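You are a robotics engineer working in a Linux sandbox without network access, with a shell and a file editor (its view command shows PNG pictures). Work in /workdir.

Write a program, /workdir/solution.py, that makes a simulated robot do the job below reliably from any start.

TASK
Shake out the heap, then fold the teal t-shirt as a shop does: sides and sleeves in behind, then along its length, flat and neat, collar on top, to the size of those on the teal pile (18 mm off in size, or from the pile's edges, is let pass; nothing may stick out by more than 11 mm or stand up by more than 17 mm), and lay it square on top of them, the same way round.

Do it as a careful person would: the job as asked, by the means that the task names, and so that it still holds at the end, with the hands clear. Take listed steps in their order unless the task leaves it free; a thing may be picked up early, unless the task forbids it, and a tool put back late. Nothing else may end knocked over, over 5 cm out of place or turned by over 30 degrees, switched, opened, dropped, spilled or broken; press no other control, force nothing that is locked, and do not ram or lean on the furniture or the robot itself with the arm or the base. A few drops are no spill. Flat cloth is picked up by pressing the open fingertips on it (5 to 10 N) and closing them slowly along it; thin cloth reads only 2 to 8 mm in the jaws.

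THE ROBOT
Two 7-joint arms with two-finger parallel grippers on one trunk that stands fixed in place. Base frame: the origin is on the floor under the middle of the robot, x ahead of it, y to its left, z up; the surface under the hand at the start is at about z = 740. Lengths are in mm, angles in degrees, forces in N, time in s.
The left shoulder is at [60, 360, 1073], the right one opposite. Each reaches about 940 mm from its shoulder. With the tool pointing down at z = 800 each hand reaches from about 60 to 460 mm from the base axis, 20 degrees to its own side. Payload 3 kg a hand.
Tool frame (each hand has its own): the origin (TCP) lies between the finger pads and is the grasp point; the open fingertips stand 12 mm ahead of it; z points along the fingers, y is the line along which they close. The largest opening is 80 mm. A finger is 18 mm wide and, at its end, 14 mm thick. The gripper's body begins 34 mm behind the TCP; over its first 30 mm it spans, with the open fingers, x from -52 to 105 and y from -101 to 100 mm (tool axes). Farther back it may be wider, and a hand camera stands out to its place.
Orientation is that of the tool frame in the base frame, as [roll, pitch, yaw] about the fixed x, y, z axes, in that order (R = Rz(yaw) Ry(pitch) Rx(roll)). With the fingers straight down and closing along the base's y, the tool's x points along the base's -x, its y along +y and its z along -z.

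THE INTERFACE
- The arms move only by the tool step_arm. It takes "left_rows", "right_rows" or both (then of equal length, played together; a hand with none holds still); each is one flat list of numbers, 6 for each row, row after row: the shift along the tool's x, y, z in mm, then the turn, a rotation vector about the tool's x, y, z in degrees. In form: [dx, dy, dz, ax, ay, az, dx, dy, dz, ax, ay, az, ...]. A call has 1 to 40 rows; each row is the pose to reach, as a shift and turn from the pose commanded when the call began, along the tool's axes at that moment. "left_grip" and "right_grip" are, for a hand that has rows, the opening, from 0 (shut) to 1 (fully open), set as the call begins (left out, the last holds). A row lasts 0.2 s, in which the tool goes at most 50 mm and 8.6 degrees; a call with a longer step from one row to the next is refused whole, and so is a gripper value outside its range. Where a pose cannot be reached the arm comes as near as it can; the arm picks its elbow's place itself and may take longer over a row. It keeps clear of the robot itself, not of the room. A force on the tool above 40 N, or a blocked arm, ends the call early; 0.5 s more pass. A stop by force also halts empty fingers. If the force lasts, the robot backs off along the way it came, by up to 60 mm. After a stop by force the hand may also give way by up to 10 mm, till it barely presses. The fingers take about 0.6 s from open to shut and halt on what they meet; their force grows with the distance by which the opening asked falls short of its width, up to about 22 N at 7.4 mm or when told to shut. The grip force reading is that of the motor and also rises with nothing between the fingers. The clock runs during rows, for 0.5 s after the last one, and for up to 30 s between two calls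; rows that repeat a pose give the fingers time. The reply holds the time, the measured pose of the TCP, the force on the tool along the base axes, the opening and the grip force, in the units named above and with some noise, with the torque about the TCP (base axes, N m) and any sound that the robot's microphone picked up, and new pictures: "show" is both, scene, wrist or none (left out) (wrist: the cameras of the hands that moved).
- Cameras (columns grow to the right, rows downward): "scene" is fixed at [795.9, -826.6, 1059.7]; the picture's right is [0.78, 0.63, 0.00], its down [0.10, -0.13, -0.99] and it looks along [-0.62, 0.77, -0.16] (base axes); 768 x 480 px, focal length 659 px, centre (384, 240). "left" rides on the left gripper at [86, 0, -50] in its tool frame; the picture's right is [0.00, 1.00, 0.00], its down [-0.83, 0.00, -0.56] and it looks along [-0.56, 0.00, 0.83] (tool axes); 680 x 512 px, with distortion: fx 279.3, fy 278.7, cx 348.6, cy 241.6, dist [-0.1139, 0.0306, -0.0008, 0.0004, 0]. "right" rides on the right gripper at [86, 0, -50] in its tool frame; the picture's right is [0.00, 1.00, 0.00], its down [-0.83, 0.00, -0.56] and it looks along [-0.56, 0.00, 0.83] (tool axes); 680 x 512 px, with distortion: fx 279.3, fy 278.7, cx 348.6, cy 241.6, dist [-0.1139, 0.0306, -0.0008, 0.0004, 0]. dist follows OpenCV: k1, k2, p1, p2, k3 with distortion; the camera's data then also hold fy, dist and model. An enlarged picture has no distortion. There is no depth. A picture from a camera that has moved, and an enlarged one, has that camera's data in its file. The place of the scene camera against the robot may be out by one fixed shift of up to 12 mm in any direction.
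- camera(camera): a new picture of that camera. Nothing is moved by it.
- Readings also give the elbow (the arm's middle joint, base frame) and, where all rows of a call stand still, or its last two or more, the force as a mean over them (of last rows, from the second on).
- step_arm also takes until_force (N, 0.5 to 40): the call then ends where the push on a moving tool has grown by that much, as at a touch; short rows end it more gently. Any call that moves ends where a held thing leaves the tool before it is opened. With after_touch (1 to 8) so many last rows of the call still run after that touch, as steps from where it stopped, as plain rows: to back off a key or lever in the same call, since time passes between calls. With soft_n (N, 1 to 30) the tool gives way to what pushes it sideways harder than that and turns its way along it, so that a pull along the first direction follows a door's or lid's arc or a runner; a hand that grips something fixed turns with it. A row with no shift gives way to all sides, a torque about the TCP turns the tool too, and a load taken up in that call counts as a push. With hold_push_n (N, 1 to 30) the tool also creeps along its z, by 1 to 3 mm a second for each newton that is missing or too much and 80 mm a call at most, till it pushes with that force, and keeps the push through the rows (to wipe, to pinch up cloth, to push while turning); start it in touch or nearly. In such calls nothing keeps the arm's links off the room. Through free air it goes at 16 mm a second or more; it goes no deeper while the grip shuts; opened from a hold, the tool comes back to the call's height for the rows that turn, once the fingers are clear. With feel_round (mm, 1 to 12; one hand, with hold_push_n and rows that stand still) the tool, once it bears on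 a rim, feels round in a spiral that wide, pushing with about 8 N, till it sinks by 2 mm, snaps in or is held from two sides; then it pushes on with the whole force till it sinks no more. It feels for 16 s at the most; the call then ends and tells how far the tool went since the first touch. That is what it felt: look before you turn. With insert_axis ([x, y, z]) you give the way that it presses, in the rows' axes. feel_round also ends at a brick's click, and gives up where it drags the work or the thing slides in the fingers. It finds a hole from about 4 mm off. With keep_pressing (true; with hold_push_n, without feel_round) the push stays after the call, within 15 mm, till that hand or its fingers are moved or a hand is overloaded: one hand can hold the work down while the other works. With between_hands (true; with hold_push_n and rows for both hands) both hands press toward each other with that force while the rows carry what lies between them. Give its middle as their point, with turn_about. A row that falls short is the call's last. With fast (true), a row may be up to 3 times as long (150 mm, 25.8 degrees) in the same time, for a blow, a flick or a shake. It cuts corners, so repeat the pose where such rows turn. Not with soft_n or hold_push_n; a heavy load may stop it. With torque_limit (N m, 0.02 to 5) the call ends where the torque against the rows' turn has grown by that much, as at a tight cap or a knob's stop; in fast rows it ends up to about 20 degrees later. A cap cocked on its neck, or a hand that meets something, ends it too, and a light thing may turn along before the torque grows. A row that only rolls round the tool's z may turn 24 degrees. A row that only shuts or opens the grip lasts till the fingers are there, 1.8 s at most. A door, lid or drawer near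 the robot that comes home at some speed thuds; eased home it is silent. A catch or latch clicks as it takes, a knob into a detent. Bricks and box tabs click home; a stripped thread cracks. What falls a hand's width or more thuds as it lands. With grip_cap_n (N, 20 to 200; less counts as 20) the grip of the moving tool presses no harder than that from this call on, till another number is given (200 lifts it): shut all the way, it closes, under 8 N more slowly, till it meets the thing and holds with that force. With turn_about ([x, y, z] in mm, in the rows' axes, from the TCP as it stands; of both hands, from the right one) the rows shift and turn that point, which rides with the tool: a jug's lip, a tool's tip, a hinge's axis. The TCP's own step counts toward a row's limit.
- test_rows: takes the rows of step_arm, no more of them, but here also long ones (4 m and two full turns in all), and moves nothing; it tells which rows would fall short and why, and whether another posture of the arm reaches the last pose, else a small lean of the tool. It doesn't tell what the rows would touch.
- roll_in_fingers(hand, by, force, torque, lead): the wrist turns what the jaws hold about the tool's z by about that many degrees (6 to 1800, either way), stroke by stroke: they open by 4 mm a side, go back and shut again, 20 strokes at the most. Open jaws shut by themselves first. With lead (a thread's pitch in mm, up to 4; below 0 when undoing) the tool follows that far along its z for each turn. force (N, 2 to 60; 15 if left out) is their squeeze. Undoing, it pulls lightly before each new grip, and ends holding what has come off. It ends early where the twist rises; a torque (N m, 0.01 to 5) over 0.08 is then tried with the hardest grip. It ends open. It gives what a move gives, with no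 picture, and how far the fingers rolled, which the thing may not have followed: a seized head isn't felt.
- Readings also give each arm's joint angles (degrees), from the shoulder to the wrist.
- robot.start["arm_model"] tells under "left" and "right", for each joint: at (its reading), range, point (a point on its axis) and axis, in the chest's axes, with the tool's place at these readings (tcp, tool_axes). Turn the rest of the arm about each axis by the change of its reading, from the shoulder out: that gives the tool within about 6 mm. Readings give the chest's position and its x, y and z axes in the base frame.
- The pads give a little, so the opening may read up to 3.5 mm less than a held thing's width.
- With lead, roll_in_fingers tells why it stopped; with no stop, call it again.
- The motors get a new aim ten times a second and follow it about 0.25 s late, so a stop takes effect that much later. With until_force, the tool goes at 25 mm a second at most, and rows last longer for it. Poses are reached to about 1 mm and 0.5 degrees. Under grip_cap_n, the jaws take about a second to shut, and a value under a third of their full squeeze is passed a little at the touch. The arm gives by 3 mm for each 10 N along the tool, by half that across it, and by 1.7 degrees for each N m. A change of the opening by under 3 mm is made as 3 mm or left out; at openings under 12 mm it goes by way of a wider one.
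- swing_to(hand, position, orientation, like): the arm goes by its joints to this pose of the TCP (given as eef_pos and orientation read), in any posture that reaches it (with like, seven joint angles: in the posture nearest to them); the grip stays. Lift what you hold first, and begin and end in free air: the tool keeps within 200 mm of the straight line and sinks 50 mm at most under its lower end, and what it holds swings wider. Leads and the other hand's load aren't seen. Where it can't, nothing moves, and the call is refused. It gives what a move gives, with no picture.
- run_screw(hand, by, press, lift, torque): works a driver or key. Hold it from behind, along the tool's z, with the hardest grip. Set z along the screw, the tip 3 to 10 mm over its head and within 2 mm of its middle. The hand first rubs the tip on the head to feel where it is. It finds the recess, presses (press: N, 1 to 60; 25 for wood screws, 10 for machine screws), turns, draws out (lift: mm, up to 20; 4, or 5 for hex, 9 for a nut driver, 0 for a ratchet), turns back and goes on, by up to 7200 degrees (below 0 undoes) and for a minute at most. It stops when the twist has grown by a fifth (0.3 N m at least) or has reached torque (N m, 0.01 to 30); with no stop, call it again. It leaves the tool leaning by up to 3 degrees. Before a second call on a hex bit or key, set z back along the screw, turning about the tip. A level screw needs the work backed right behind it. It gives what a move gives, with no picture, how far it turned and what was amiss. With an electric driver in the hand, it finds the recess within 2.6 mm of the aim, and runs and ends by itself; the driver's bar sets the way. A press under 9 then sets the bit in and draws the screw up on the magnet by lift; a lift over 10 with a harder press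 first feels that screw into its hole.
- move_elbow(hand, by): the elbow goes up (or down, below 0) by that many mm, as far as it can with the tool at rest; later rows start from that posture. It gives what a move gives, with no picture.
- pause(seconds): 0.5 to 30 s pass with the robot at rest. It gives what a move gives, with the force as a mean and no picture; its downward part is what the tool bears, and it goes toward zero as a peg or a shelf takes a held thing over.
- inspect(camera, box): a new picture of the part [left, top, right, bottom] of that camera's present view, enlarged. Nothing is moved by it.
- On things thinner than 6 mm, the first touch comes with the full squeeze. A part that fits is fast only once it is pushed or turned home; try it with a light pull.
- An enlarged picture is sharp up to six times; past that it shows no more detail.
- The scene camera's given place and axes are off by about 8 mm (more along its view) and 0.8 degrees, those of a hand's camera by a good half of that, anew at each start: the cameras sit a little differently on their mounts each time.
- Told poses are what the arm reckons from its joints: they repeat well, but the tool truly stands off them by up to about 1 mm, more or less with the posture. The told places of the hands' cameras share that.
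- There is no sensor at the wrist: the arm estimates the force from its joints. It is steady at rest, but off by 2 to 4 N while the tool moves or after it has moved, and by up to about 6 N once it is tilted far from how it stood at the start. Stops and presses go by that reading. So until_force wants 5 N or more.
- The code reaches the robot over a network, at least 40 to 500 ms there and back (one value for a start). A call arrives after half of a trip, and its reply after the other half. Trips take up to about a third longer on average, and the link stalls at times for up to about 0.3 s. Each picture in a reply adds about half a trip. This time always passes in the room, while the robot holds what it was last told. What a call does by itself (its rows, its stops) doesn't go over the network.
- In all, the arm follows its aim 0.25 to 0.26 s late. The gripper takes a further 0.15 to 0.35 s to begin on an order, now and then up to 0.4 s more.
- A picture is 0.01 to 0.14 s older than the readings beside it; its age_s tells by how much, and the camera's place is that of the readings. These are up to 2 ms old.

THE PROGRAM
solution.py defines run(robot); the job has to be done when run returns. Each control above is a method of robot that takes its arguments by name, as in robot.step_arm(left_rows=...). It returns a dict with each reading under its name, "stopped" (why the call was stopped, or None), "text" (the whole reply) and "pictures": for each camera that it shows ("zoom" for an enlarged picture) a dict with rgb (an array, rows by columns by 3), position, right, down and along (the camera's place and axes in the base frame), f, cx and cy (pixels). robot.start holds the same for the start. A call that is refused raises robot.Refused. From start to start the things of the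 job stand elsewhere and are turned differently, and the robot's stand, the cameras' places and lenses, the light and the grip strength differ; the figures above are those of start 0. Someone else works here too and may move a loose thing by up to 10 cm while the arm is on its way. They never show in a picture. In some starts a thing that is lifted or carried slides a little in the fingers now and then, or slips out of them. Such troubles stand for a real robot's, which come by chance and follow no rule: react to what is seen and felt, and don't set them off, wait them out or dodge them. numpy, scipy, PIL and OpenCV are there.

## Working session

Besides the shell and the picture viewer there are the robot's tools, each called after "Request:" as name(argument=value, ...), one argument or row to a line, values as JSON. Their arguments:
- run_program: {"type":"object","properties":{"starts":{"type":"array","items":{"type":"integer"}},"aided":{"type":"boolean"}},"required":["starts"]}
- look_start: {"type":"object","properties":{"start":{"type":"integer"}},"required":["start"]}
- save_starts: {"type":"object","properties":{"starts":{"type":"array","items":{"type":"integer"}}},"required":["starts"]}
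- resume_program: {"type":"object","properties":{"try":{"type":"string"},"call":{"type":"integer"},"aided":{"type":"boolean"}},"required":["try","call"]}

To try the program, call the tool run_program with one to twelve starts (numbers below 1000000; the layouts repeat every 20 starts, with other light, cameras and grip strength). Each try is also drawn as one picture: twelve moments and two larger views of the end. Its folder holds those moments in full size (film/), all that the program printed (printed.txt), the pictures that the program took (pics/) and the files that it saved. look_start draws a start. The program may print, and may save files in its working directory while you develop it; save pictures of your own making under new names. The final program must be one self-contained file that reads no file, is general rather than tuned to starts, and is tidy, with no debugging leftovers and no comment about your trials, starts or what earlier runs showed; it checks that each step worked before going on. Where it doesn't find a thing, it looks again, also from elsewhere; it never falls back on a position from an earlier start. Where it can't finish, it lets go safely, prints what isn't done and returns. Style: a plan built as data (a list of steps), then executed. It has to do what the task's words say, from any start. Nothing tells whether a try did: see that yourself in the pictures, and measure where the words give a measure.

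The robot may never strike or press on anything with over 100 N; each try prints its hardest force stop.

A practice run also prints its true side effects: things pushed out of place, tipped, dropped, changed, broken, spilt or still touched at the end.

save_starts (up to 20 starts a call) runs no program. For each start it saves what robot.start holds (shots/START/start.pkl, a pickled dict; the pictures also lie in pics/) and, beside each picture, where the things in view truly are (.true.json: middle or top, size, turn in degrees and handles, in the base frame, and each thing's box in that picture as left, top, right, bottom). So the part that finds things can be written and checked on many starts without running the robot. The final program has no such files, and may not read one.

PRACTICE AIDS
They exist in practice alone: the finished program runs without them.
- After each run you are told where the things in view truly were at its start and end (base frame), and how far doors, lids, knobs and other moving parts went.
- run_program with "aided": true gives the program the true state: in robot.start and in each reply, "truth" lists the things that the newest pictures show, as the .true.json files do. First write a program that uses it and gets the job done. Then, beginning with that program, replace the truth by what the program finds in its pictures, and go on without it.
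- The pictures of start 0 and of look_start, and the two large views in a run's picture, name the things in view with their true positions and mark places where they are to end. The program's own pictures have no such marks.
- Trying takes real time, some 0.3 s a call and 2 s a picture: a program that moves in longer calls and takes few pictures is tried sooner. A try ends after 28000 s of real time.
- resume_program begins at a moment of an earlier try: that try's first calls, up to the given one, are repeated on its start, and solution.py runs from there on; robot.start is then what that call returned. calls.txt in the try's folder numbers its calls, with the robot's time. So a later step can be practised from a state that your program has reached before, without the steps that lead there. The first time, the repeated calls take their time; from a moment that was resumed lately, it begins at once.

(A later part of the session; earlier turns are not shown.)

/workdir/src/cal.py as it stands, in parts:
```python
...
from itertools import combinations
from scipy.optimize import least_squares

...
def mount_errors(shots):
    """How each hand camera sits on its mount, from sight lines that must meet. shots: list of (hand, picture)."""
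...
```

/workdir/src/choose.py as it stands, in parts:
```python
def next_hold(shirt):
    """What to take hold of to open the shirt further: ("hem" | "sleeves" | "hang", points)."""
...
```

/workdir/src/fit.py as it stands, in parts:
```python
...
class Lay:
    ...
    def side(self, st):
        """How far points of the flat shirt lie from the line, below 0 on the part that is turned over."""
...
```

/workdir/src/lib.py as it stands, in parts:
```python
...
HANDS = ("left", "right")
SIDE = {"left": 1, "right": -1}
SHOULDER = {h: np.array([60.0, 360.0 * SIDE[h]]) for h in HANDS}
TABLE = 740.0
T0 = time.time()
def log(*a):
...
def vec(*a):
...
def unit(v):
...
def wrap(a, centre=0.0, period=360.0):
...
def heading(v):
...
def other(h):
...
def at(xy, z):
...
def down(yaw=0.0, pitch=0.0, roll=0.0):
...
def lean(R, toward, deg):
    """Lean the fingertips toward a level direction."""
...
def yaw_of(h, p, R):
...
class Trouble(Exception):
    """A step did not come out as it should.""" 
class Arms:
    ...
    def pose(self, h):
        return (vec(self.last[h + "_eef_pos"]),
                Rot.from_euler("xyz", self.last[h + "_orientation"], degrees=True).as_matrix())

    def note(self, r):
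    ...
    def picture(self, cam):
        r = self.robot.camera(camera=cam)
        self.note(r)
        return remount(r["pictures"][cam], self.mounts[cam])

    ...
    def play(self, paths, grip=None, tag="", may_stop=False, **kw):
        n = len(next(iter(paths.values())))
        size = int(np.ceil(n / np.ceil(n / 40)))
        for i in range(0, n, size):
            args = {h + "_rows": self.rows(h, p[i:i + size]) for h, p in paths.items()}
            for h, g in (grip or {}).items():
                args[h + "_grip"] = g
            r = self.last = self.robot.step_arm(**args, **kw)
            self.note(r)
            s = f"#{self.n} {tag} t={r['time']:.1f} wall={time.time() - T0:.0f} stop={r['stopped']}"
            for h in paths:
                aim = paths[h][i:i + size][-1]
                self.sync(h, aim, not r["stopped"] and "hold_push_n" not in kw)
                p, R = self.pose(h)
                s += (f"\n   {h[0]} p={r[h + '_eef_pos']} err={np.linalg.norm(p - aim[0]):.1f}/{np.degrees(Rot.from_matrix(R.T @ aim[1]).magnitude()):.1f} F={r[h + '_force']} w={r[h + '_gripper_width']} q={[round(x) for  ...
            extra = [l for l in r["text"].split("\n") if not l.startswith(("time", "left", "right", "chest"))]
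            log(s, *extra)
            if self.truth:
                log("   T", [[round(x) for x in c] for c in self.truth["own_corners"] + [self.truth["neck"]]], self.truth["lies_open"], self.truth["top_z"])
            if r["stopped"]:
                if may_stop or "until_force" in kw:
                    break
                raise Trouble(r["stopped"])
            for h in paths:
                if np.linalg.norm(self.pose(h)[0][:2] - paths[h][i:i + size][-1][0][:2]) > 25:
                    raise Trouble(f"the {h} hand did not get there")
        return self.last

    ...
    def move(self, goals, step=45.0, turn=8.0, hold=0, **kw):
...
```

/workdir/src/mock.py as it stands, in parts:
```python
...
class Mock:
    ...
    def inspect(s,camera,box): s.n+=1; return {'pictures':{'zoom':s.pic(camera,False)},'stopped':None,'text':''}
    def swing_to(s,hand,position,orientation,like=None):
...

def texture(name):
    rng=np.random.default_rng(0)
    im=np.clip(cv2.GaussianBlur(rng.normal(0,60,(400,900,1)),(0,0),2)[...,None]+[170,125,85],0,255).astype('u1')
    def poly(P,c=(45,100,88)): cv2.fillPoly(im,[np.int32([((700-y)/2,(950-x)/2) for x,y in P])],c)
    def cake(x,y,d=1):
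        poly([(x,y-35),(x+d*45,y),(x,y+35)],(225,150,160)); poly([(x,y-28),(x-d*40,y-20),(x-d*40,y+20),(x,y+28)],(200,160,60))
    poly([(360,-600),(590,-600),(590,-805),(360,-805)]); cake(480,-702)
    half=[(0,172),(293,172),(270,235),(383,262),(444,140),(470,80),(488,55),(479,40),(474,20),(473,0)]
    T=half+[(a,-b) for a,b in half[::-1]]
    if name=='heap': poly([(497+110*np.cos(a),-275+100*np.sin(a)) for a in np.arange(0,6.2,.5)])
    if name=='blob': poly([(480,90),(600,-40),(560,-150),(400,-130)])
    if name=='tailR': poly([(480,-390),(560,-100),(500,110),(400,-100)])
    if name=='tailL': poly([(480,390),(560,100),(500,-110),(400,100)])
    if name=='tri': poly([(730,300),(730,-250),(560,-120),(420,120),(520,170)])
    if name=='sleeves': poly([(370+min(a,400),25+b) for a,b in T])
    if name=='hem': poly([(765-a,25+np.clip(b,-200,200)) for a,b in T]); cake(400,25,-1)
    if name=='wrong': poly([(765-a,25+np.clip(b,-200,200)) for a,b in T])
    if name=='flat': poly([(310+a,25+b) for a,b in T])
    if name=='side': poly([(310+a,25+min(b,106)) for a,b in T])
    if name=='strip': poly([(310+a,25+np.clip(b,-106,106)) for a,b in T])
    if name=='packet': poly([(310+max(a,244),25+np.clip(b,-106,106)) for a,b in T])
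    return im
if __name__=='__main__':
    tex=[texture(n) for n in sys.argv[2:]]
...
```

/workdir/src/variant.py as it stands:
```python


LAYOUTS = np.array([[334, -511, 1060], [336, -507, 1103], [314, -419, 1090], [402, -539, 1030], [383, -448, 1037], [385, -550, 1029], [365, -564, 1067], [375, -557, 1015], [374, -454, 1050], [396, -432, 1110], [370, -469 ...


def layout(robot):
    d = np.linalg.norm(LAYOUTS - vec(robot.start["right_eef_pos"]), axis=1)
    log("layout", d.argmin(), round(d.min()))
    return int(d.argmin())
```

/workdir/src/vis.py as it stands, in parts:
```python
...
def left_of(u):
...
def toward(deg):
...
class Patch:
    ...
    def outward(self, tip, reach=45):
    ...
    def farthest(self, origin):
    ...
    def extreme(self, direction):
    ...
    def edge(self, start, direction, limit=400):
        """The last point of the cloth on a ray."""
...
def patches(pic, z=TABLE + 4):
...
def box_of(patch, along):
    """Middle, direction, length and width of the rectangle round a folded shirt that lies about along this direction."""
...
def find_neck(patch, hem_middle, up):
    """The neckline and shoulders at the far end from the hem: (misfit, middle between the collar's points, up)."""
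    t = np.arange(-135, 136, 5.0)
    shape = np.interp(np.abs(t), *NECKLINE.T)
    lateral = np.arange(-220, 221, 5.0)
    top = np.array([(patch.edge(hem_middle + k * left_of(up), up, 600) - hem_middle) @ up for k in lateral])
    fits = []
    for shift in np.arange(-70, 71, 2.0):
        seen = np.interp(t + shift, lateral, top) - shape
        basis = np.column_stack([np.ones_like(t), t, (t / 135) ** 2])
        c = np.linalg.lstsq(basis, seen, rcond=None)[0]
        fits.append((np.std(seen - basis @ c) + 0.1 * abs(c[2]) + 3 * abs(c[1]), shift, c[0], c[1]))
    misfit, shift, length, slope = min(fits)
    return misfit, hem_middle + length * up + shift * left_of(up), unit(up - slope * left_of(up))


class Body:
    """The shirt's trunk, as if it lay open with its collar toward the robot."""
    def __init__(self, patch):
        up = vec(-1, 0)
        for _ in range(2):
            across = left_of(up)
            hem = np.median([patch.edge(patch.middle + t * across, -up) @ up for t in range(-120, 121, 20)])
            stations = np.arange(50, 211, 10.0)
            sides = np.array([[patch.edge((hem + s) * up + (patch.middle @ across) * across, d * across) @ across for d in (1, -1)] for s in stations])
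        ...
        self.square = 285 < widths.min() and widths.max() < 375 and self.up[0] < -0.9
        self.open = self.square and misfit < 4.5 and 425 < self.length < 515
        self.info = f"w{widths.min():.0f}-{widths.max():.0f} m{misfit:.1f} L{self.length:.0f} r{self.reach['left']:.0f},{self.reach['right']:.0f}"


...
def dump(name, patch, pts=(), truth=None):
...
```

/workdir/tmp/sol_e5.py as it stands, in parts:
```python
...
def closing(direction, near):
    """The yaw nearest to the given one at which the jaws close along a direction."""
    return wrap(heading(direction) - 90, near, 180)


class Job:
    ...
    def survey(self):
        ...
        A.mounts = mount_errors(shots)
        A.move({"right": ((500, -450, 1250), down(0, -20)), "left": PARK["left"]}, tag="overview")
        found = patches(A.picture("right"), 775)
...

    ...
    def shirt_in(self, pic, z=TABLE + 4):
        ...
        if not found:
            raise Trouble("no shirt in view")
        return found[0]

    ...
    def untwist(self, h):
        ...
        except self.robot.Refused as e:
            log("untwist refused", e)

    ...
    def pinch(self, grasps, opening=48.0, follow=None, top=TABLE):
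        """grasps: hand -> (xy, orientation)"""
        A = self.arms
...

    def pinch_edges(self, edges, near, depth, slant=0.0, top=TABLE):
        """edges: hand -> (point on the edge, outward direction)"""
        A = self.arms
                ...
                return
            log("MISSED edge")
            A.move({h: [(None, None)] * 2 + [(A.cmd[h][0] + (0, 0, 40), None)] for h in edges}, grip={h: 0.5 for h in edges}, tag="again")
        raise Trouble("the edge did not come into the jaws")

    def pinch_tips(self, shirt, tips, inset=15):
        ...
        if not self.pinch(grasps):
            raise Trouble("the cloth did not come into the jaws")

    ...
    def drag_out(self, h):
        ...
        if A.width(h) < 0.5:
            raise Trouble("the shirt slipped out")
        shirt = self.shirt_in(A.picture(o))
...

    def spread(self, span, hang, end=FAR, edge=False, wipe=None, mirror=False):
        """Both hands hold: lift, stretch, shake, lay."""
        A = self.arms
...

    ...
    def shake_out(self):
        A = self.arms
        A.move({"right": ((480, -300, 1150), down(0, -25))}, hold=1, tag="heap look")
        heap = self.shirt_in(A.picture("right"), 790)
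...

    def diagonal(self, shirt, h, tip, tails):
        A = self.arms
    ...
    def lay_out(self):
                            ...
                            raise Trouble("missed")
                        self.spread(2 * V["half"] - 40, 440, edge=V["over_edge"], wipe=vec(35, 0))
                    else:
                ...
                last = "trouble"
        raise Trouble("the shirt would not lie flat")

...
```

View /workdir/tmp/m.png

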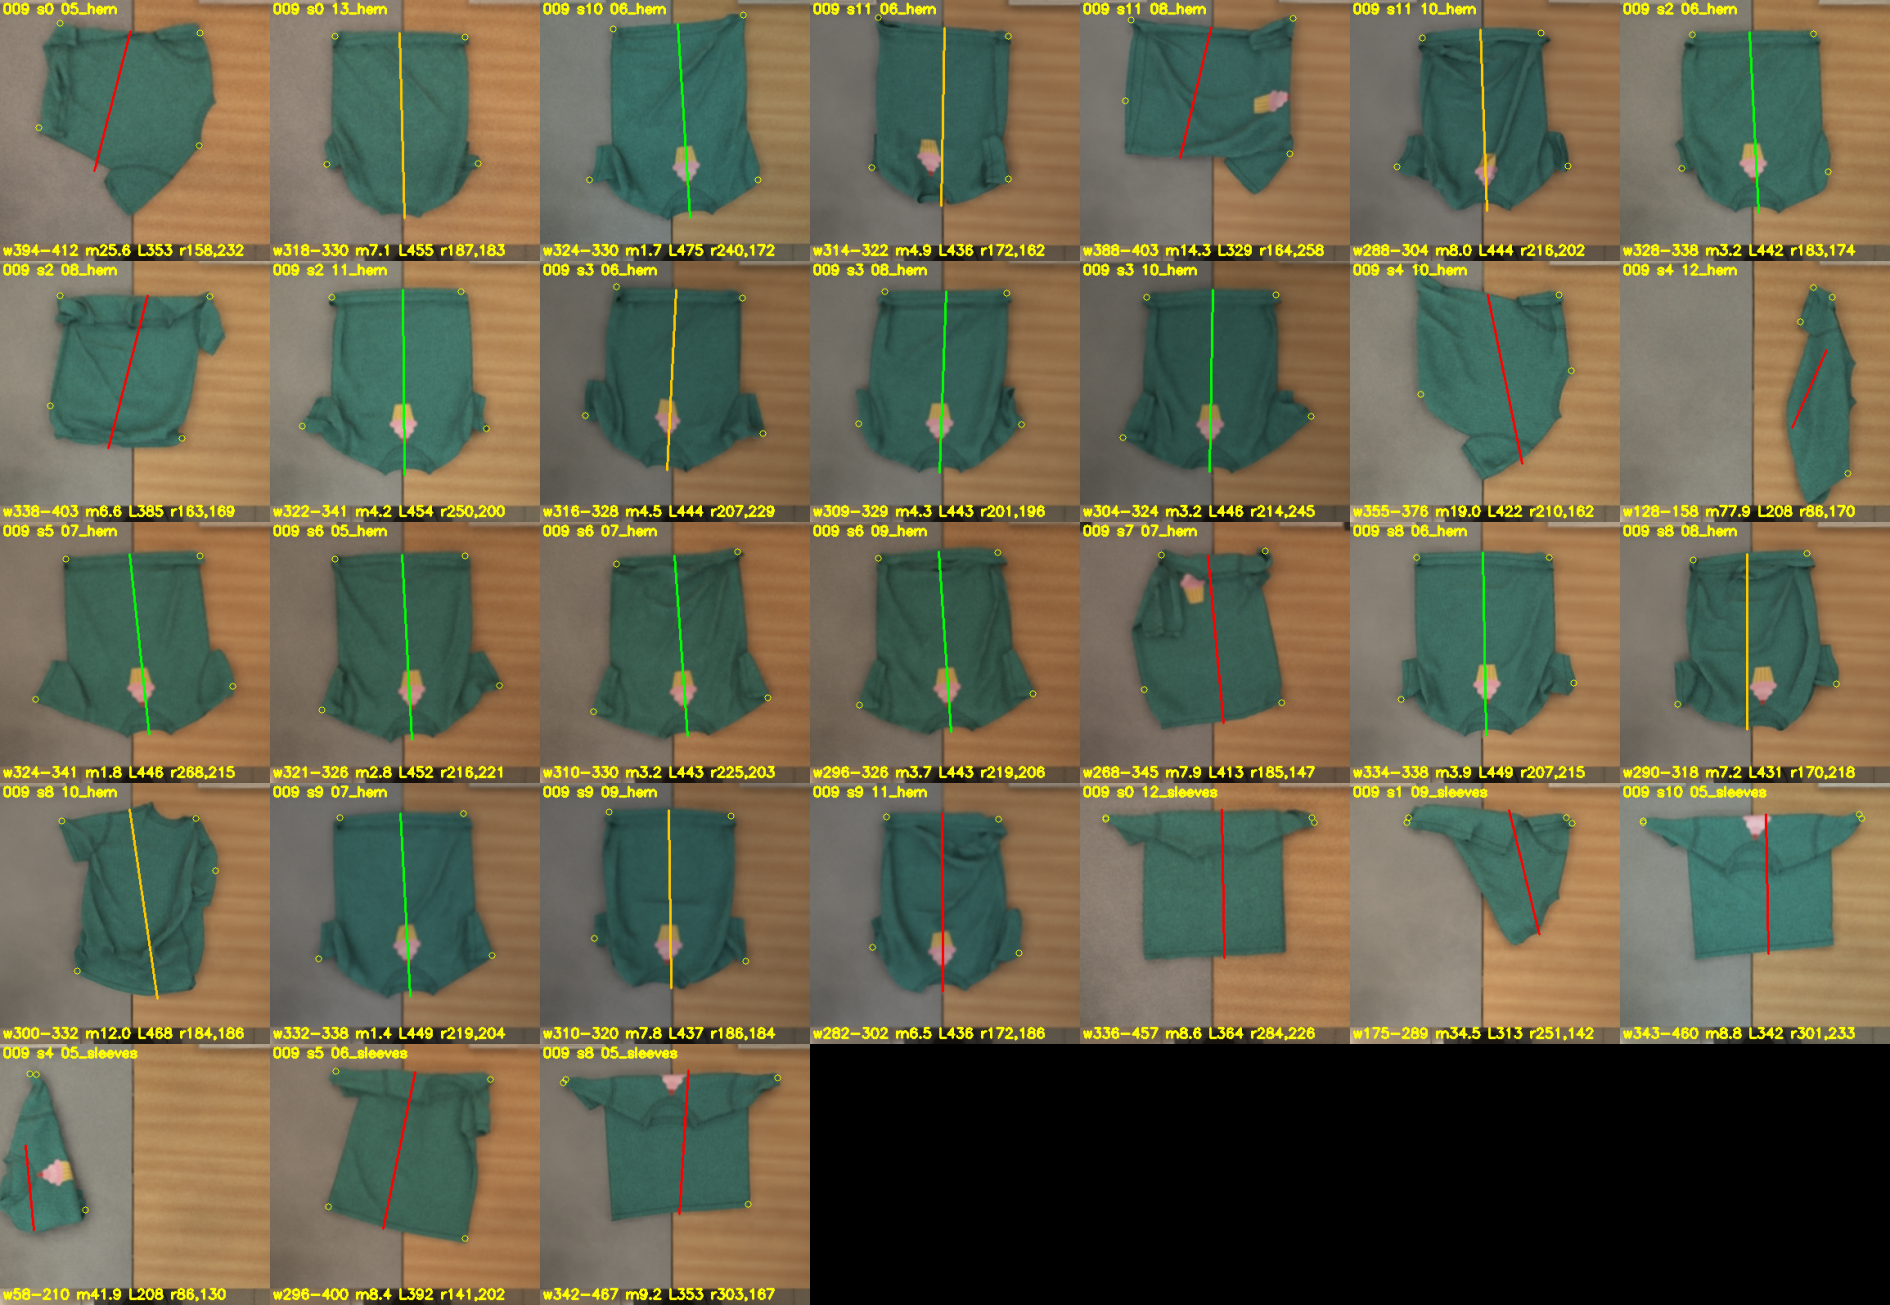

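```bash
cd /workdir && sed -i 's/t = np.arange(-135, 136, 5.0)/t = np.arange(-115, 116, 5.0)/; s/(t \/ 135) \*\* 2\])/(t \/ 115) ** 2])/; s/misfit < 4.5 and 425/misfit < 6.5 and 425/' src/vis.py && cat > src/e9.py <<'E'


MID = 15.0
WIDTH, LENGTH = 208.0, 238.0
PILE_TOP = 781.0
PARK = {h: ((440, 460 * SIDE[h], 1080), down(-30 * SIDE[h])) for h in HANDS}
HOME = {"left": [10, -25, 0, 135, 0, 70, 35], "right": [-10, -25, 0, 135, 0, 70, -35]}
SURVEY = ((470, 330, 1300, 0, -17, 0), (520, 480, 1080, -55, 0, 0), (480, 330, 1120, 0, 20, 0),
          (560, 220, 1080, 45, -5, 0), (500, 330, 1100, 0, -5, 25))
ACROSS = {h: -90 * SIDE[h] for h in HANDS}
ALONG = {h: 0 for h in HANDS}


def closing(direction, near):
    """The yaw nearest to the given one at which the jaws close along a direction."""
    return wrap(heading(direction) - 90, near, 180)


def by_hand(points):
    return dict(zip(HANDS, sorted(points, key=lambda q: -q[1])))


def course(start, end):
    """Places and headings of the pile on a smooth way along which it only ever slides sideways."""
    (a, ha), (b, hb) = start, end
    d = np.linalg.norm(b - a)
    way = CubicHermiteSpline([0, 1], [a, b], [1.1 * d * left_of(toward(h)) for h in (ha, hb)])
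    return [(way(s), heading(way(s, 1)) - 90) for s in np.linspace(0, 1, int(d / 15) + 2)]


def sharpest(way):
    return max(abs(hb - ha) / np.linalg.norm(b - a) for (a, ha), (b, hb) in zip(way, way[1:]))


class Job:
    def __init__(self, robot, V):
        self.robot, self.arms, self.V = robot, Arms(robot), V
        self.arms.note(robot.start)

    # ------------------------------------------------------------ looking
    def survey(self):
        A = self.arms
        shots = [(h, self.robot.start["pictures"][h]) for h in HANDS]
        for x, y, z, yaw, pitch, roll in SURVEY:
            r = A.move({h: ((x, SIDE[h] * y, z), down(SIDE[h] * yaw, pitch, SIDE[h] * roll)) for h in HANDS}, hold=1, show="wrist", tag="survey")
            shots += [(h, r["pictures"][h]) for h in HANDS]
        A.mounts = mount_errors(shots)
        A.move({"right": ((500, -450, 1250), down(0, -20)), "left": PARK["left"]}, tag="overview")
        self.pile_at = min(patches(A.picture("right"), 775), key=lambda p: p.middle[1]).middle
        self.measure_pile()
        self.pile_home = (self.pile_at, heading(self.pile_up))

    def measure_pile(self, name="pile", z=775):
        A = self.arms
        p = A.cmd["right"][0]
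        A.move({"right": [(at(p, max(p[2], 930)), None), ((self.pile_at[0] + 50, self.pile_at[1], 1100), down(0, -25))]}, grip={"right": 1}, hold=1, tag=name + " look")
        self.untwist()
        pile = min(patches(A.picture("right"), z), key=lambda p: np.linalg.norm(p.middle - self.pile_at))
        dump(name, pile, [self.pile_at], A.truth)
        if pile.shows_print and len(pile.print):
            self.pile_at, self.pile_up, length, width = box_of(pile, pile.pink.mean(0) - pile.print.mean(0))
            log("PILE", name, self.pile_at.round(1), round(heading(self.pile_up), 1), round(length), round(width), A.boxes)

    def shirt_in(self, pic, z=TABLE + 4):
        found = [p for p in patches(pic, z) if np.linalg.norm(p.middle - self.pile_at) > 130]
        if not found:
            raise Trouble("no shirt in view")
        return found[0]

    def look(self, name, z=TABLE + 4, where=(470, MID, 1330), side=None):
        A = self.arms
        A.move({"right": (where, down(0, -17)), "left": [PARK["left"]] + ([((side, MID + 380, 870), down(-90, 50))] if side else [])}, grip={k: 1 for k in HANDS}, hold=1, tag="look " + name)
        if side:
            self.robot.inspect(camera="left", box=[130, 130, 570, 350]); A.n += 1
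            A.move({"left": PARK["left"]}, tag="park")
        self.untwist()
        shirt = self.shirt_in(A.picture("right"), z)
        dump(name, shirt, truth=A.truth)
        log("   truth", name, A.truth)
        return shirt

    def untwist(self):
        A = self.arms
        for h in HANDS:
            if abs(A.last[h + "_joint angles"][2]) > 80:
                try:
                    A.last = self.robot.swing_to(hand=h, position=A.last[h + "_eef_pos"], orientation=A.last[h + "_orientation"], like=HOME[h])
                    A.n += 1
                    A.cmd[h] = A.pose(h)
                    log("untwist", h, A.last[h + "_joint angles"])
                except self.robot.Refused as e:
                    log("untwist refused", e)

    # ------------------------------------------------------------ handling
    def holding(self, hands):
        if min(self.arms.width(h) for h in hands) < 0.5:
            raise Trouble("the shirt slipped out")

    def pinch(self, grasps, opening=48.0, follow=None, top=TABLE):
        """grasps: hand -> (xy, orientation)"""
        A = self.arms
        A.move({h: [(at(q, top + 100), R), (at(q, top + 24), R)] for h, (q, R) in grasps.items()}, grip={h: opening / 80 for h in grasps}, tag="hover")
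        A.move({h: (at(q, top + 17), R) for h, (q, R) in grasps.items()}, hold=3, hold_push_n=6, may_stop=True, tag="touch")
        bare = [h for h in grasps if A.pose(h)[0][2] < TABLE + 13.3]
        if bare:
            A.move({h: (at(A.cmd[h][0], TABLE + 14.3), None) for h in bare}, tag="BARE")
        push = {} if bare else {"hold_push_n": 6}
        ends = {h: A.cmd[h][0] + at(follow[h] if follow else (0, 0), 0) for h in grasps}
        r = A.move({h: (ends[h], None) for h in grasps}, step=4, grip={h: 0 for h in grasps}, may_stop=True, tag="shut", **push)
        if r["stopped"] or max(A.width(h) for h in grasps) > 22:
            A.move({h: (at(ends[h], max(A.cmd[h][0][2], TABLE + 14.5)), None) for h in grasps}, hold=3, grip={h: 0 for h in grasps}, tag="RESHUT")
        return all(A.width(h) > 0.5 for h in grasps)

    def pinch_edges(self, edges, near, depth, slant=0.0, top=TABLE):
        """edges: hand -> (point on the edge, outward direction)"""
        A = self.arms
        for deep, margin in ((depth, 7.0), (depth + 10, 0.0)):
            opening = deep + margin
            grasps = {h: (q + (margin - opening / 2) * out, lean(down(closing(out, near[h])), -out, slant)) for h, (q, out) in edges.items()}
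            if self.pinch(grasps, opening, {h: -out * opening / 2 for h, (q, out) in edges.items()}, top):
                return
            log("MISSED edge")
            A.move({h: [(None, None)] * 2 + [(A.cmd[h][0] + (0, 0, 40), None)] for h in edges}, grip={h: 0.5 for h in edges}, tag="again")
        raise Trouble("the edge did not come into the jaws")

    def pinch_tips(self, shirt, tips, inset=15):
        turn = 90 - heading(tips["left"] - tips["right"]) if len(tips) == 2 else 0
        grasps = {}
        for h, tip in tips.items():
            out = shirt.outward(tip)
            grasps[h] = (tip - inset * out, down(closing(left_of(out), -60 * SIDE[h] - turn / 2 if len(tips) == 2 else 0)))
        if not self.pinch(grasps):
            raise Trouble("the cloth did not come into the jaws")

    def let_go(self, hands, opening=80.0, wipe=None, **kw):
        """Open, then brush the held end flat with the trailing finger on the way up."""
        A = self.arms
        goals = {}
        for h in hands:
            p = A.cmd[h][0]
            q = p + at(wipe[h] if wipe else (0, 0), 0)
            goals[h] = [(p, None)] * 3 + [(p + (q - p) * s, None) for s in (1 / 3, 2 / 3, 1)] + [(q + (0, 0, 70), None)]
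        A.move(goals, grip={h: opening / 80 for h in hands}, tag="release", **kw)

    def clear(self):
        A = self.arms
        A.cmd = {h: A.pose(h) for h in HANDS}
        A.move({h: [(None, None)] * 3 for h in HANDS}, grip={h: 1 for h in HANDS}, may_stop=True, tag="clear")
        for h in HANDS:
            p = A.cmd[h][0]
            out = unit(p[:2] - SHOULDER[h])
            r = np.clip(np.linalg.norm(p[:2] - SHOULDER[h]), 380, 700)
            try:
                A.move({h: (at(SHOULDER[h] + r * out, max(p[2], 950)), None)}, tag="up")
            except Trouble:
                pass

    def shake(self, hands):
        A = self.arms
        offs = [(0, 0), (50, 30), (-50, -10), (-50, -10), (50, 30), (50, 30), (-50, -10), (-50, -10), (40, 20), (0, 0)]
        A.play({h: [(A.cmd[h][0] + (dx, 0, dz), A.cmd[h][1]) for dx, dz in offs] for h in hands}, fast=True, tag="shake")
        self.holding(hands)

    def take_tail(self, h):
        """Hang the shirt from one hand, draw it out along the table, and take its far end with the other."""
        A, o, s = self.arms, other(h), SIDE[h]
        aside = ((400, -s * 480, 1150), down(0))
        A.move({h: [(A.cmd[h][0] + (0, 0, 120), None), ((430, -s * 50, 1330), down(0)), ((450, -s * 100, 1260), down(0)), ((480, s * 380, 790), down(0))],
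                o: [aside] * 3 + [((480, -s * 150, 1300), down(0, -17))]}, grip={o: 1}, hold=1, tag="drag")
        self.holding([h])
        shirt = self.shirt_in(A.picture(o))
        tip = shirt.farthest(A.pose(h)[0])
        dump("tail", shirt, [tip], A.truth)
        self.pinch_tips(shirt, {o: tip}, 12)

    def spread(self, span, hang, end, shake=True, edge=False, release=(48, 0), pitch=0):
        """Both hands hold: lift, stretch, shake, lay."""
        A = self.arms
        p = {h: A.cmd[h][0] for h in HANDS}
        turn = 90 - heading(p["left"] - p["right"])
        yaw = {h: np.clip(yaw_of(h, *A.cmd[h]) + turn, *sorted((50 * SIDE[h], -150 * SIDE[h]))) for h in HANDS}
        z = TABLE + hang + 60

        def both(x, half, z, tilt=0):
            return {h: ((x, MID + SIDE[h] * half, z), lean(down(yaw[h]), (-1, 0), tilt)) for h in HANDS}

        A.move({h: [(p[h] + (0, 0, 60), None), both(430, span / 2, z)[h]] for h in HANDS}, tag="lift")
        A.move(both(430, span / 2 + 70, z), step=5, until_force=5, tag="taut")
        half = (A.pose("left")[0][1] - A.pose("right")[0][1] - 14) / 2
        log("span", 2 * half)
        A.move(both(430, half, z), tag="ease")
        if shake:
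            self.shake(HANDS)
        self.holding(HANDS)
        start = max(end - hang - 60, 265)
        if edge:
            way = [(215, z), (215, z), (215, z), (225, z - 110), (330, z - 150)]
        else:
            way = [(start, z), (start, z), (start, z - 35)]
        way += [(end - 50, TABLE + 60, pitch), (end, TABLE + 22, pitch)]
        A.move({h: [both(w[0], half, *w[1:])[h] for w in way] for h in HANDS}, step=40, tag="lay")
        self.let_go(HANDS, release[0], {h: vec(release[1], 0) for h in HANDS})

    def by_diagonal(self, h, tails):
        for k in range(tails):
            self.take_tail(h)
            if k < tails - 1:
                self.let_go([h])
                h = other(h)
        self.spread(430, 350, 720)

    def by_hem(self, shirt, corners):
        V = self.V
        across = unit(corners["left"] - corners["right"])
        up = left_of(across) * np.sign(left_of(across) @ (shirt.middle - corners["left"]))
        out = {h: SIDE[h] * across for h in HANDS}
        turn = heading(across) - 90
        if V["hem"] == "side":
            edges = {h: (shirt.edge(shirt.edge(q - 25 * out[h] + 40 * up, -up) + 9 * up, out[h]), out[h]) for h, q in corners.items()}
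            self.pinch_edges(edges, {h: turn for h in HANDS}, 22)
        elif V["hem"] == "across":
            edges = {h: (shirt.edge(shirt.edge(q - 40 * out[h] + 20 * up, out[h]) - 12 * out[h], -up), -up) for h, q in corners.items()}
            self.pinch_edges(edges, {h: ACROSS[h] + turn for h in HANDS}, 17)
        else:
            self.pinch_tips(shirt, corners, 10)
        self.spread(260, 490, 765, V["shake"], V["over_edge"], V["hem_release"])

    def draw_sleeves(self, shirt, body):
        A = self.arms
        self.pinch_edges({h: (self.cuff(shirt, body, h), body.out[h]) for h in HANDS}, ALONG, 20)
        A.move({h: (A.cmd[h][0] + (0, 0, 14), None) for h in HANDS}, tag="ease up")
        pull = {h: at(body.out[h] * max(272 - body.reach[h], 10), 0) for h in HANDS}
        A.move({h: (A.cmd[h][0] + pull[h], None) for h in HANDS}, step=5, until_force=5, tag="draw")
        A.move({h: (A.cmd[h][0] - at(4 * body.out[h], 6), None) for h in HANDS}, tag="ease")
        self.let_go(HANDS, 30, {h: 25 * body.out[h] for h in HANDS})

    def cuff(self, shirt, body, h):
        return shirt.edge(body.cuffs[h] - 14 * body.up - 50 * body.out[h], body.out[h])

    # ------------------------------------------------------------ steps
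    def shake_out(self):
        A = self.arms
        A.move({"right": ((480, -300, 1150), down(0, -25))}, hold=1, tag="heap look")
        heap = self.shirt_in(A.picture("right"), 790)
        dump("heap", heap, [heap.middle], A.truth)
        A.move({"right": [(at(heap.middle, 950), down(0)), (at(heap.middle, 810), down(0))]}, tag="heap")
        A.move({"right": (None, None)}, grip={"right": 0}, tag="shut")
        A.move({"right": ((480, -250, 1180), down(0))}, tag="lift")
        self.shake(["right"])
        try:
            self.by_diagonal("right", 2)
        except Trouble as e:
            log("TROUBLE", e)
            self.clear()

    def lay_out(self):
        A = self.arms
        last, drawn = "diagonal", 0
        for attempt in range(11):
            shirt = self.look(last)
            body = Body(shirt)
            log("STATE", last, "area", shirt.area, body.info, body.open, "print", shirt.shows_print)
            if time.time() - T0 > 3300:
                break
            try:
                if body.open and shirt.shows_print:
                    last, drawn = "swap", 0
                    self.pinch_tips(shirt, {"left": body.cuffs["right"]})
                    self.by_diagonal("left", 1)
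                elif body.open and (min(body.reach.values()) > 240 or drawn == 2 or drawn and min(body.reach.values()) > 205):
                    self.flat = (shirt, body)
                    return
                elif body.open:
                    last, drawn = "drawn", drawn + 1
                    self.draw_sleeves(shirt, body)
                else:
                    kind, points = ("sleeves", list(body.cuffs.values())) if body.square and last in ("hem", "drawn") else next_hold(shirt)
                    log("   next", kind, np.round(points).tolist())
                    tails = 2 if last in ("hang", "trouble") else 1
                    last, drawn = kind, 0
                    if kind == "hem":
                        self.by_hem(shirt, by_hand(points))
                    elif kind == "sleeves":
                        self.pinch_tips(shirt, by_hand(points))
                        self.spread(380, 410, 725)
                    else:
                        h = "left" if points[0][1] > 0 else "right"
                        self.pinch_tips(shirt, {h: points[0]})
                        self.by_diagonal(h, tails)
            except Trouble as e:
                log("TROUBLE", e)
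                self.clear()
                last = "trouble"
        raise Trouble("the shirt would not lie flat")

    def turn_over(self, lines, inward, near, rest, slant, release):
        """Carry what the hands hold over the fold line, on which lines gives a point for each."""
        A = self.arms
        goals = {}
        for h, line in lines.items():
            p = A.cmd[h][0]
            radius = (line - p[:2]) @ inward + 1
            R = down(closing(inward, near[h]))
            goals[h] = [(at(p[:2] + inward * radius * (1 - np.cos(a)), p[2] + 0.85 * radius * np.sin(a) + (rest - p[2]) * a / np.pi),
                         lean(R, -inward, slant * max(0, -np.cos(a)))) for a in np.linspace(0, np.pi, 13)[1:]]
        A.move(goals, step=30, tag="fold", show="wrist")
        self.holding(lines)
        self.let_go(list(lines), release[0], {h: inward * release[1] for h in lines})

    def fold_side(self, far):
        A, V, near = self.arms, self.V[far], other(far)
        shirt, body = self.flat
        up, out = body.up, body.out[far]
        stations = {far: 15.0, near: body.length - 110}
        if far == "left":
            half = {h: WIDTH / 2 for h in HANDS}
        else:
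            shirt = self.look("side", TABLE + 6, side=540)
            s = np.arange(40, body.length - 70, 20.0)
            folded = np.array([(shirt.edge(body.hem + k * up, -out) - body.hem) @ -out for k in s])
            log("FIRST fold at", folded.round())
            half = {h: np.clip(WIDTH - np.polyval(np.polyfit(s, folded, 1), k), 94, 114) for h, k in stations.items()}
            body.cuffs[far] = shirt.extreme(out + 0.2 * up)
        end = shirt.edge(body.hem + 100 * up + 140 * out, -up)
        edges = {far: (shirt.edge(end + 14 * up, out), out), near: (self.cuff(shirt, body, far), out)}
        log("SIDE", far, V, {h: q.round().tolist() for h, (q, _) in edges.items()}, half)
        A.move({far: (at(edges[far][0], 900), down(0)), near: ((400, MID - SIDE[far] * 100, 950), down(0))}, tag="pre")
        self.pinch_edges(edges, ALONG, V["depth"])
        self.turn_over({h: body.hem + stations[h] * up + half[h] * out for h in HANDS}, -out, ALONG, TABLE + V["rest"], V["slant"], V["release"])
        A.move({near: [(A.cmd[near][0] + (0, 0, 60), None), ((440, SIDE[near] * 250, 1050), down(0))]}, tag="back")

    def fold_length(self):
        A, V = self.arms, self.V
        _, body = self.flat
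        strip = self.look("strip", TABLE + 8, side=540)
        middle, up, length, width = box_of(strip, body.up)
        log("STRIP", middle.round(), round(heading(up), 1), round(length), round(width))
        line = middle - np.clip((474 - length) / 4, 0, 5) * up
        out = up if V["route"] in "AC" else -up
        across = left_of(up) * np.sign(left_of(up)[1])
        self.pinch_edges({h: (strip.edge(middle + SIDE[h] * (width / 2 - 21) * across, out), out) for h in HANDS}, ACROSS, V["end_depth"])
        self.turn_over({h: line for h in HANDS}, -out, ACROSS, TABLE + 34, V["end_slant"], V["end_release"])
        packet = self.look("packet", TABLE + 14, (line[0] - 120 * out[0] + 30, MID, 1180), side=line[0] - 120 * out[0])
        self.packet = (packet, *box_of(packet, -out))
        log("PACKET", self.packet[1].round(), round(heading(self.packet[2]), 1), round(self.packet[3]), round(self.packet[4]))

    def push_pile(self, way, s, slant):
        """Slide the pile along a way, to the left (s = 1) or right, with the open fingers against its side."""
        A = self.arms
        gap = 9 * np.cos(np.radians(slant)) + 12 * np.sin(np.radians(slant)) - (3 if slant else 0)

        def pose(c, deg, gap):
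            n = s * left_of(toward(deg))
            return at(c - n * (107.5 + gap), 762), lean(down(90 + deg), n, slant)

        p, R = pose(*way[0], gap + 30)
        A.move({"right": [(at(p, 900), R), (p, R)]}, grip={"right": 1}, tag="beside")
        A.move({"right": [pose(c, deg, gap) for c, deg in way]}, step=17, tag="push")
        A.move({"right": pose(*way[-1], gap + 25)}, tag="off")
        self.pile_at = way[-1][0]

    def fetch_pile(self):
        route = self.V["route"]
        if route in "CD":
            return
        _, middle, open_end, length, _ = self.packet
        self.measure_pile()
        here = (self.pile_at, heading(self.pile_up))
        if route == "A":
            way = course(here, (middle - (length / 2 + 147) * open_end, heading(open_end)))
        else:
            way = min((course(here, (vec(x, -275), deg)) for x in (480, 500, 520, 540) for deg in (-15, -8, 0, 8, 15)), key=sharpest)
        log("COURSE", way[-1], round(250 * sharpest(way)))
        self.push_pile(way, 1, 0)
        if route == "A":
            A = self.arms
            A.move({"right": [(at(A.cmd["right"][0], 930), None), ((self.pile_at[0] + 50, self.pile_at[1], 1100), down(0, -25))]}, hold=1, tag="fetched look")
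            self.untwist()
            pile = min(patches(A.picture("right"), 775), key=lambda p: np.linalg.norm(p.middle - self.pile_at))
            dump("fetched", pile, [self.pile_at], A.truth)
            if pile.area < 56000 and pile.shows_print:
                self.pile_at, self.pile_up, length, width = box_of(pile, pile.pink.mean(0) - pile.print.mean(0))
            else:
                log("MERGED")
                self.pile_up = toward(way[-1][1])
            log("PILE fetched", self.pile_at.round(1), round(heading(self.pile_up), 1), A.boxes)
        else:
            self.measure_pile("fetched")

    def transfer(self):
        A, V = self.arms, self.V
        packet, middle, open_end, length, width = self.packet
        across = left_of(open_end) * np.sign(left_of(open_end)[1])
        offsets = {h: SIDE[h] * (width / 2 - 25) for h in HANDS} if V["route"] in "AB" else {"right": 0.0}
        edges = {h: (packet.edge(middle + t * across, -open_end), -open_end) for h, t in offsets.items()}
        if V["route"] == "A":
            A.move({h: (at(q + 60 * open_end, 950), down(ACROSS[h])) for h, (q, _) in edges.items()}, tag="pre")
        self.pinch_edges(edges, ACROSS, V["deep"], 6, TABLE + 8)
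        held = {h: A.cmd[h][0] for h in offsets}
        inset = np.mean([(p[:2] - middle) @ open_end for p in held.values()]) + length / 2
        hang, up = length - inset + 12, self.pile_up
        log("inset", inset)

        def over_pile(h, before, z, slant=0):
            q = self.pile_at + (inset - length / 2 - 2 + before) * up + offsets[h] * left_of(up)
            return at(q, PILE_TOP + z), lean(down(closing(up, ACROSS[h])), up, slant)

        if V["route"] == "A":
            A.move({h: [(held[h] + at(25 * open_end, 65), None), over_pile(h, 235, 65)] for h in offsets}, step=25, tag="raise")
            way = [(120, 55, 6)]
        else:
            arc = np.linspace(0, np.pi / 2, 7)[1:]
            A.move({h: [(p + at(open_end * 0.9 * hang * (1 - np.cos(a)), hang * np.sin(a)), down(closing(open_end, ACROSS[h]))) for a in arc]
                    + [(at(p[:2] + 0.6 * hang * open_end, PILE_TOP + hang + 45), None)] for h, p in held.items()}, step=30, tag="raise")
            A.move({h: over_pile(h, hang + 35, hang + 45) for h in offsets}, step=30, turn=6, hold=3, tag="carry", show="scene")
            way = [(hang + 30, hang + 5, 0), (hang - 5, hang - 45, 0), (100, 85, V["lay_slant"] / 2)]
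        self.holding(offsets)
        way += [(30, 40, V["lay_slant"]), (0, 28, V["lay_slant"])]
        A.move({h: [over_pile(h, *w) for w in way] for h in offsets}, step=25, hold=1, tag="lay", show="wrist")
        self.let_go(list(offsets), V["lay_release"][0], {h: -up * V["lay_release"][1] for h in offsets})
        if "left" in offsets:
            A.move({"left": [(A.cmd["left"][0] + (40, 0, 80), None), PARK["left"]]}, tag="park")

    def inspect_pile(self, name):
        A = self.arms
        c, up = self.pile_at, self.pile_up
        self.measure_pile(name, 795)
        log("   truth", name, A.truth)
        self.robot.inspect(camera="right", box=[200, 90, 480, 330]); A.n += 1
        self.seen = (self.pile_at, heading(self.pile_up))
        self.pile_at, self.pile_up = c, up
        h = "left" if c[1] > -400 else "right"
        A.move({h: [((c[0], c[1] + 360, 1000), down(-90, 25)), ((c[0], c[1] + 360, 865), down(-90, 52))]}, hold=1, tag="side view")
        self.robot.inspect(camera=h, box=[210, 170, 490, 310]); A.n += 1
        A.move({h: ((c[0], c[1] + 360, 1050), down(0))}, tag="up")
        if h == "left":
            A.move({"left": PARK["left"]}, tag="park")

    def smooth(self):
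        A, V = self.arms, self.V
        self.inspect_pile("laid")
        c, up = self.pile_at, self.pile_up
        R = down(closing(left_of(up), 0))
        for s, t in ((-95, -60), (-95, 60), (95, 60), (95, -60)):
            q = c + s * up + t * left_of(up)
            if V["smooth"] == "pat":
                A.move({"right": [(at(q, 870), R), (at(q, PILE_TOP + 30), R)]}, grip={"right": 0.55}, tag="over")
                A.move({"right": (at(q, PILE_TOP + 23), R)}, hold=3, hold_push_n=8, tag="pat")
                A.move({"right": (at(q, 870), R)}, tag="up")
            else:
                a, b = q - np.sign(s) * 70 * up, q + np.sign(s) * 35 * up
                A.move({"right": [(at(a, 870), R), (at(a, PILE_TOP + 34), R), (at(b, PILE_TOP + 32), R), (at(b, 870), R)]}, grip={"right": 0.3}, step=25, tag="stroke")
        self.inspect_pile("smoothed")

    def return_pile(self):
        if self.V["route"] in "CD":
            return
        here = (self.pile_at, heading(self.pile_up))
        self.push_pile(course(self.pile_home, here)[::-1], -1, 30)
        self.pile_up = toward(self.pile_home[1])
        self.inspect_pile("done")
        log("HOME", self.pile_home)


def run(robot):
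    k = layout(robot)
    sides = [dict(depth=d, rest=r, slant=sl, release=rel) for d, r, sl, rel in (
        (15, 22, 0, (16, 35)), (22, 22, 0, (16, 35)), (15, 22, 0, (40, 55)), (22, 22, 0, (40, 55)), (15, 24, 0, (60, 0)), (22, 24, 18, (60, 0)),
        (15, 24, 18, (26, 40)), (22, 24, 18, (26, 40)))]
    V = dict(hem=("side", "across", "tips")[k % 3], shake=k % 2 == 0, over_edge=k // 2 % 3 != 1, hem_release=((26, 35), (48, 0))[k // 3 % 4 == 2],
             left=sides[k % 8], right=sides[(k + 3 + k // 8) % 8], route="ABCD"[k % 4], end_depth=(24, 32, 18)[k // 4], end_slant=(12, 0, 12)[k // 4],
             end_release=((26, 40), (40, 55), (18, 35))[k // 4], deep=(26, 36, 20)[k // 4], lay_slant=(12, 6, 18)[k // 4], lay_release=((34, 35), (50, 50), (50, 0))[k // 4],
             smooth=("pat", "stroke")[(k + k // 4) % 2])
    log(V)
    job = Job(robot, V)
    try:
        job.survey()
        job.shake_out()
        job.lay_out()
        job.fold_side("left")
        job.fold_side("right")
        job.fold_length()
        job.fetch_pile()
        job.transfer()
        job.smooth()
        job.return_pile()
    except Trouble as e:
        log("FAILED", e)
        job.clear()
E
sed -i 's/^from scipy.optimize import least_squares/from scipy.optimize import least_squares\nfrom scipy.interpolate import CubicHermiteSpline/' src/cal.py
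cat > build.sh <<'E'
#!/bin/sh
cd /workdir && cat src/lib.py src/vis.py src/cal.py src/fit.py src/choose.py src/variant.py src/$1.py > solution.py
E
chmod +x build.sh; ./build.sh e9
python3 - <<'E'
s=open('/workdir/src/mock.py').read()
s=s.replace("def texture(name):\n","def texture(name):\n    name,_,pile=name.partition('@'); px,py=map(float,pile.split(',')) if pile else (475,-702)\n")
s=s.replace("poly([(360,-600),(590,-600),(590,-805),(360,-805)]); cake(480,-702)","poly([(px-114,py+102),(px+114,py+102),(px+114,py-102),(px-114,py-102)]); cake(px,py)")
s=s.replace("    return im\nif __name__","""    if name=='open': poly([(775-a,15+np.clip(b,-200,200)) for a,b in T])
    if name=='drawn': poly([(775-a,15+b) for a,b in T])
    if name=='side2': poly([(775-a,15+min(b,104)) for a,b in T])
    if name=='strip2': poly([(775-a,15+np.clip(b,-104,104)) for a,b in T])
    if name=='far': poly([(775-min(a,240),15+np.clip(b,-104,104)) for a,b in T])
    if name=='near': poly([(775-max(a,248),15+np.clip(b,-104,104)) for a,b in T])
    if name=='T': poly([(345+min(a,383),15+b) for a,b in T]); poly([(345+766-max(a,383),15+b) for a,b in T])
    return im
if __name__""")
open('/workdir/src/mock.py','w').write(s)
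E
P="heap heap heap tailR tailL T open drawn side2 strip2"
python3 src/mock.py 0 $P far far far@388,15 none@388,15 none@388,15 none; grep -E "^(STATE|PILE|FAILED|TROUBLE|COURSE|PACKET|STRIP|SIDE|FIRST|   next|inset|MERGED)" tmp/mock/log.txt | cut -c1-220
python3 src/mock.py 1 $P near near near@480,-275 none@480,-275 none@480,-275 none; grep -E "^(FAILED|TROUBLE|COURSE|PACKET)" tmp/mock/log.txt | cut -c1-220
python3 src/mock.py 2 $P far none; grep -E "^(FAILED|TROUBLE|COURSE|PACKET)" tmp/mock/log.txt | cut -c1-220
python3 src/mock.py 7 $P near none; grep -E "^(FAILED|TROUBLE|COURSE|PACKET)" tmp/mock/log.txt | cut -c1-220
```

```text
call 56 arms close 0
call 57 arms close 25
call 58 arms close 23
call 59 arms close -33
call 67 arms close -2
call 68 arms close 19
call 69 arms close 17
call 70 arms close -27
call 81 unreachable {'left': (3, 0, 5, [(778.0), (99.0), (774.0)], [(18.0), (83.0), (3.0), (23.0), (1.0), (84.0), (-71.0)]), 'right': (15, 0, 6, [(778.0), (-66.0), (809.0)], [(20.0), (71.0), (4.0), (41.0), (0.0), (79.0), (-69.0)])}
call 82 unreachable {'left': (242, 29, 12, [(440.0), (460.0), (1080.0)], [(-29.0), (64.0), (109.0), (21.0), (-90.0), (149.0), (-30.0)]), 'right': (33, 5, 25, [(685.0), (15.0), (1180.0)], [(23.0), (46.0), (13.0), (34.0), (0.0), (110.0), (33.0)])}
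call 84 unreachable {'left': (242, 29, 11, [(440.0), (460.0), (1080.0)], [(-29.0), (64.0), (109.0), (21.0), (-90.0), (149.0), (-30.0)])}
call 87 unreachable {'right': (33, 5, 0, [(685.0), (15.0), (1180.0)], [(23.0), (46.0), (13.0), (34.0), (0.0), (110.0), (33.0)])}
call 95 arms close 37
call 96 arms close 37
call 97 arms close 37
call 98 arms close 37
call 99 arms close 37
call 100 arms close 37
call 101 arms close 37
calls 138 time 332
PILE pile [ 475. -701.] -0.0 213 189 [([474.0, -704.0, 771.0], -12.0, 0), ([484.0, -707.0, 750.0], -15.0, 0)]
STATE diagonal area 147500.0 w342-502 m7.3 L392 r209,258 False print False
   next hem [[348.0, 184.0], [348.0, -152.0]]
STATE hem area 165456.0 w342-346 m0.8 L489 r200,200 True print False
STATE drawn area 179444.0 w342-346 m0.7 L489 r261,259 True print False
SIDE left {'depth': 15, 'rest': 22, 'slant': 0, 'release': (16, 35)} {'left': [763.0, 187.0], 'right': [408.0, 275.0]} {'left': 104.0, 'right': 104.0}
FIRST fold at [103. 105. 103. 103. 105. 103. 105. 103. 103. 105. 103. 103. 105. 103.
SIDE right {'depth': 22, 'rest': 22, 'slant': 0, 'release': (40, 55)} {'right': [761.0, -155.0], 'left': [408.0, -241.0]} {'right': np.float64(104.97149122807014), 'left': np.float64(103.85456414627984)}
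STRIP [535.  16.] -180.0 478 207
PACKET [655.  16.] 0.0 237 207
PILE pile [ 475. -702.] -0.0 213 191 [([474.0, -704.0, 771.0], -12.0, 0), ([484.0, -707.0, 750.0], -15.0, 0)]
COURSE (array([389.5,  16. ]), 0.0) 12
PILE fetched [387.  16.] -0.0 [([474.0, -704.0, 771.0], -12.0, 0), ([484.0, -707.0, 750.0], -15.0, 0)]
inset 27.0
PILE laid [388.  16.] -0.0 203 183 [([474.0, -704.0, 771.0], -12.0, 0), ([484.0, -707.0, 750.0], -15.0, 0)]
PILE smoothed [388.  16.] -0.0 203 183 [([474.0, -704.0, 771.0], -12.0, 0), ([484.0, -707.0, 750.0], -15.0, 0)]
PILE done [ 476.1 -701.9] -0.2 203 183 [([474.0, -704.0, 771.0], -12.0, 0), ([484.0, -707.0, 750.0], -15.0, 0)]
call 55 arms close 0
call 56 arms close 24
call 57 arms close 22
call 58 arms close -31
call 66 arms close -2
call 67 arms close 19
call 68 arms close 18
call 69 arms close -29
call 92 arms close 37
call 93 arms close 37
call 94 arms close 37
call 95 arms close 37
call 96 unreachable {'left': (11, 2, 16, [(640.0), (-196.0), (1042.0)], [(44.0), (59.0), (-0.0), (32.0), (0.0), (88.0), (-46.0)])}
call 96 arms close 37
call 97 unreachable {'left': (178, 7, 17, [(388.0), (-196.0), (809.0)], [(61.0), (81.0), (25.0), (11.0), (-35.0), (91.0), (-23.0)])}
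call 97 arms close -67
call 98 unreachable {'left': (139, 15, 5, [(353.0), (-196.0), (809.0)], [(65.0), (85.0), (6.0), (11.0), (-16.0), (94.0), (-22.0)]), 'right': (50, 4, 7, [(353.0), (-352.0), (879.0)], [(-141.0), (6.0), (146.0), (174.0), (33.0), (-1.0), (-119.0)])}
call 98 arms close -65
call 99 unreachable {'left': (267, 32, 12, [(427.0), (285.0), (1048.0)], [(4.0), (64.0), (99.0), (11.0), (-90.0), (146.0), (-27.0)])}
call 99 arms close -27
call 100 unreachable {'right': (5, 1, 0, [(353.0), (-352.0), (905.0)], [(-123.0), (84.0), (98.0), (174.0), (-90.0), (78.0), (-38.0)])}
calls 128 time 327
PACKET [410.  16.] -180.0 231 207
COURSE (array([ 480., -275.]), 0.0) 2
call 56 arms close 0
call 57 arms close 25
call 58 arms close 23
call 59 arms close -33
call 67 arms close -2
call 68 arms close 19
call 69 arms close 17
call 70 arms close -27
call 81 unreachable {'left': (2, 0, 5, [(777.0), (98.0), (774.0)], [(18.0), (83.0), (3.0), (24.0), (1.0), (84.0), (-71.0)]), 'right': (18, 0, 6, [(778.0), (-66.0), (809.0)], [(19.0), (69.0), (4.0), (44.0), (0.0), (77.0), (-69.0)])}
call 82 unreachable {'left': (241, 29, 12, [(440.0), (460.0), (1080.0)], [(-29.0), (64.0), (108.0), (20.0), (-90.0), (149.0), (-31.0)]), 'right': (33, 5, 25, [(685.0), (15.0), (1180.0)], [(23.0), (48.0), (16.0), (31.0), (-3.0), (112.0), (34.0)])}
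call 84 unreachable {'left': (241, 29, 11, [(440.0), (460.0), (1080.0)], [(-29.0), (64.0), (108.0), (20.0), (-90.0), (149.0), (-31.0)])}
call 87 unreachable {'right': (17, 2, 0, [(674.0), (15.0), (1154.0)], [(25.0), (49.0), (11.0), (31.0), (0.0), (111.0), (26.0)])}
calls 117 time 278
PACKET [655.  16.] -0.0 237 207
call 55 arms close 0
call 56 arms close 24
call 57 arms close 22
call 58 arms close -31
call 59 unreachable {'left': (5, 0, 5, [(763.0), (34.0), (764.0)], [(33.0), (80.0), (-13.0), (33.0), (-2.0), (76.0), (31.0)])}
call 61 unreachable {'left': (252, 15, 26, [(540.0), (395.0), (870.0)], [(-23.0), (74.0), (8.0), (20.0), (32.0), (116.0), (-113.0)])}
call 63 unreachable {'left': (300, 18, 8, [(465.0), (444.0), (1027.0)], [(-29.0), (74.0), (66.0), (20.0), (-44.0), (116.0), (-52.0)])}
call 67 arms close -1
call 68 arms close 20
call 69 arms close 18
call 70 arms close -28
calls 116 time 278
PACKET [410.  16.] -180.0 231 207
```

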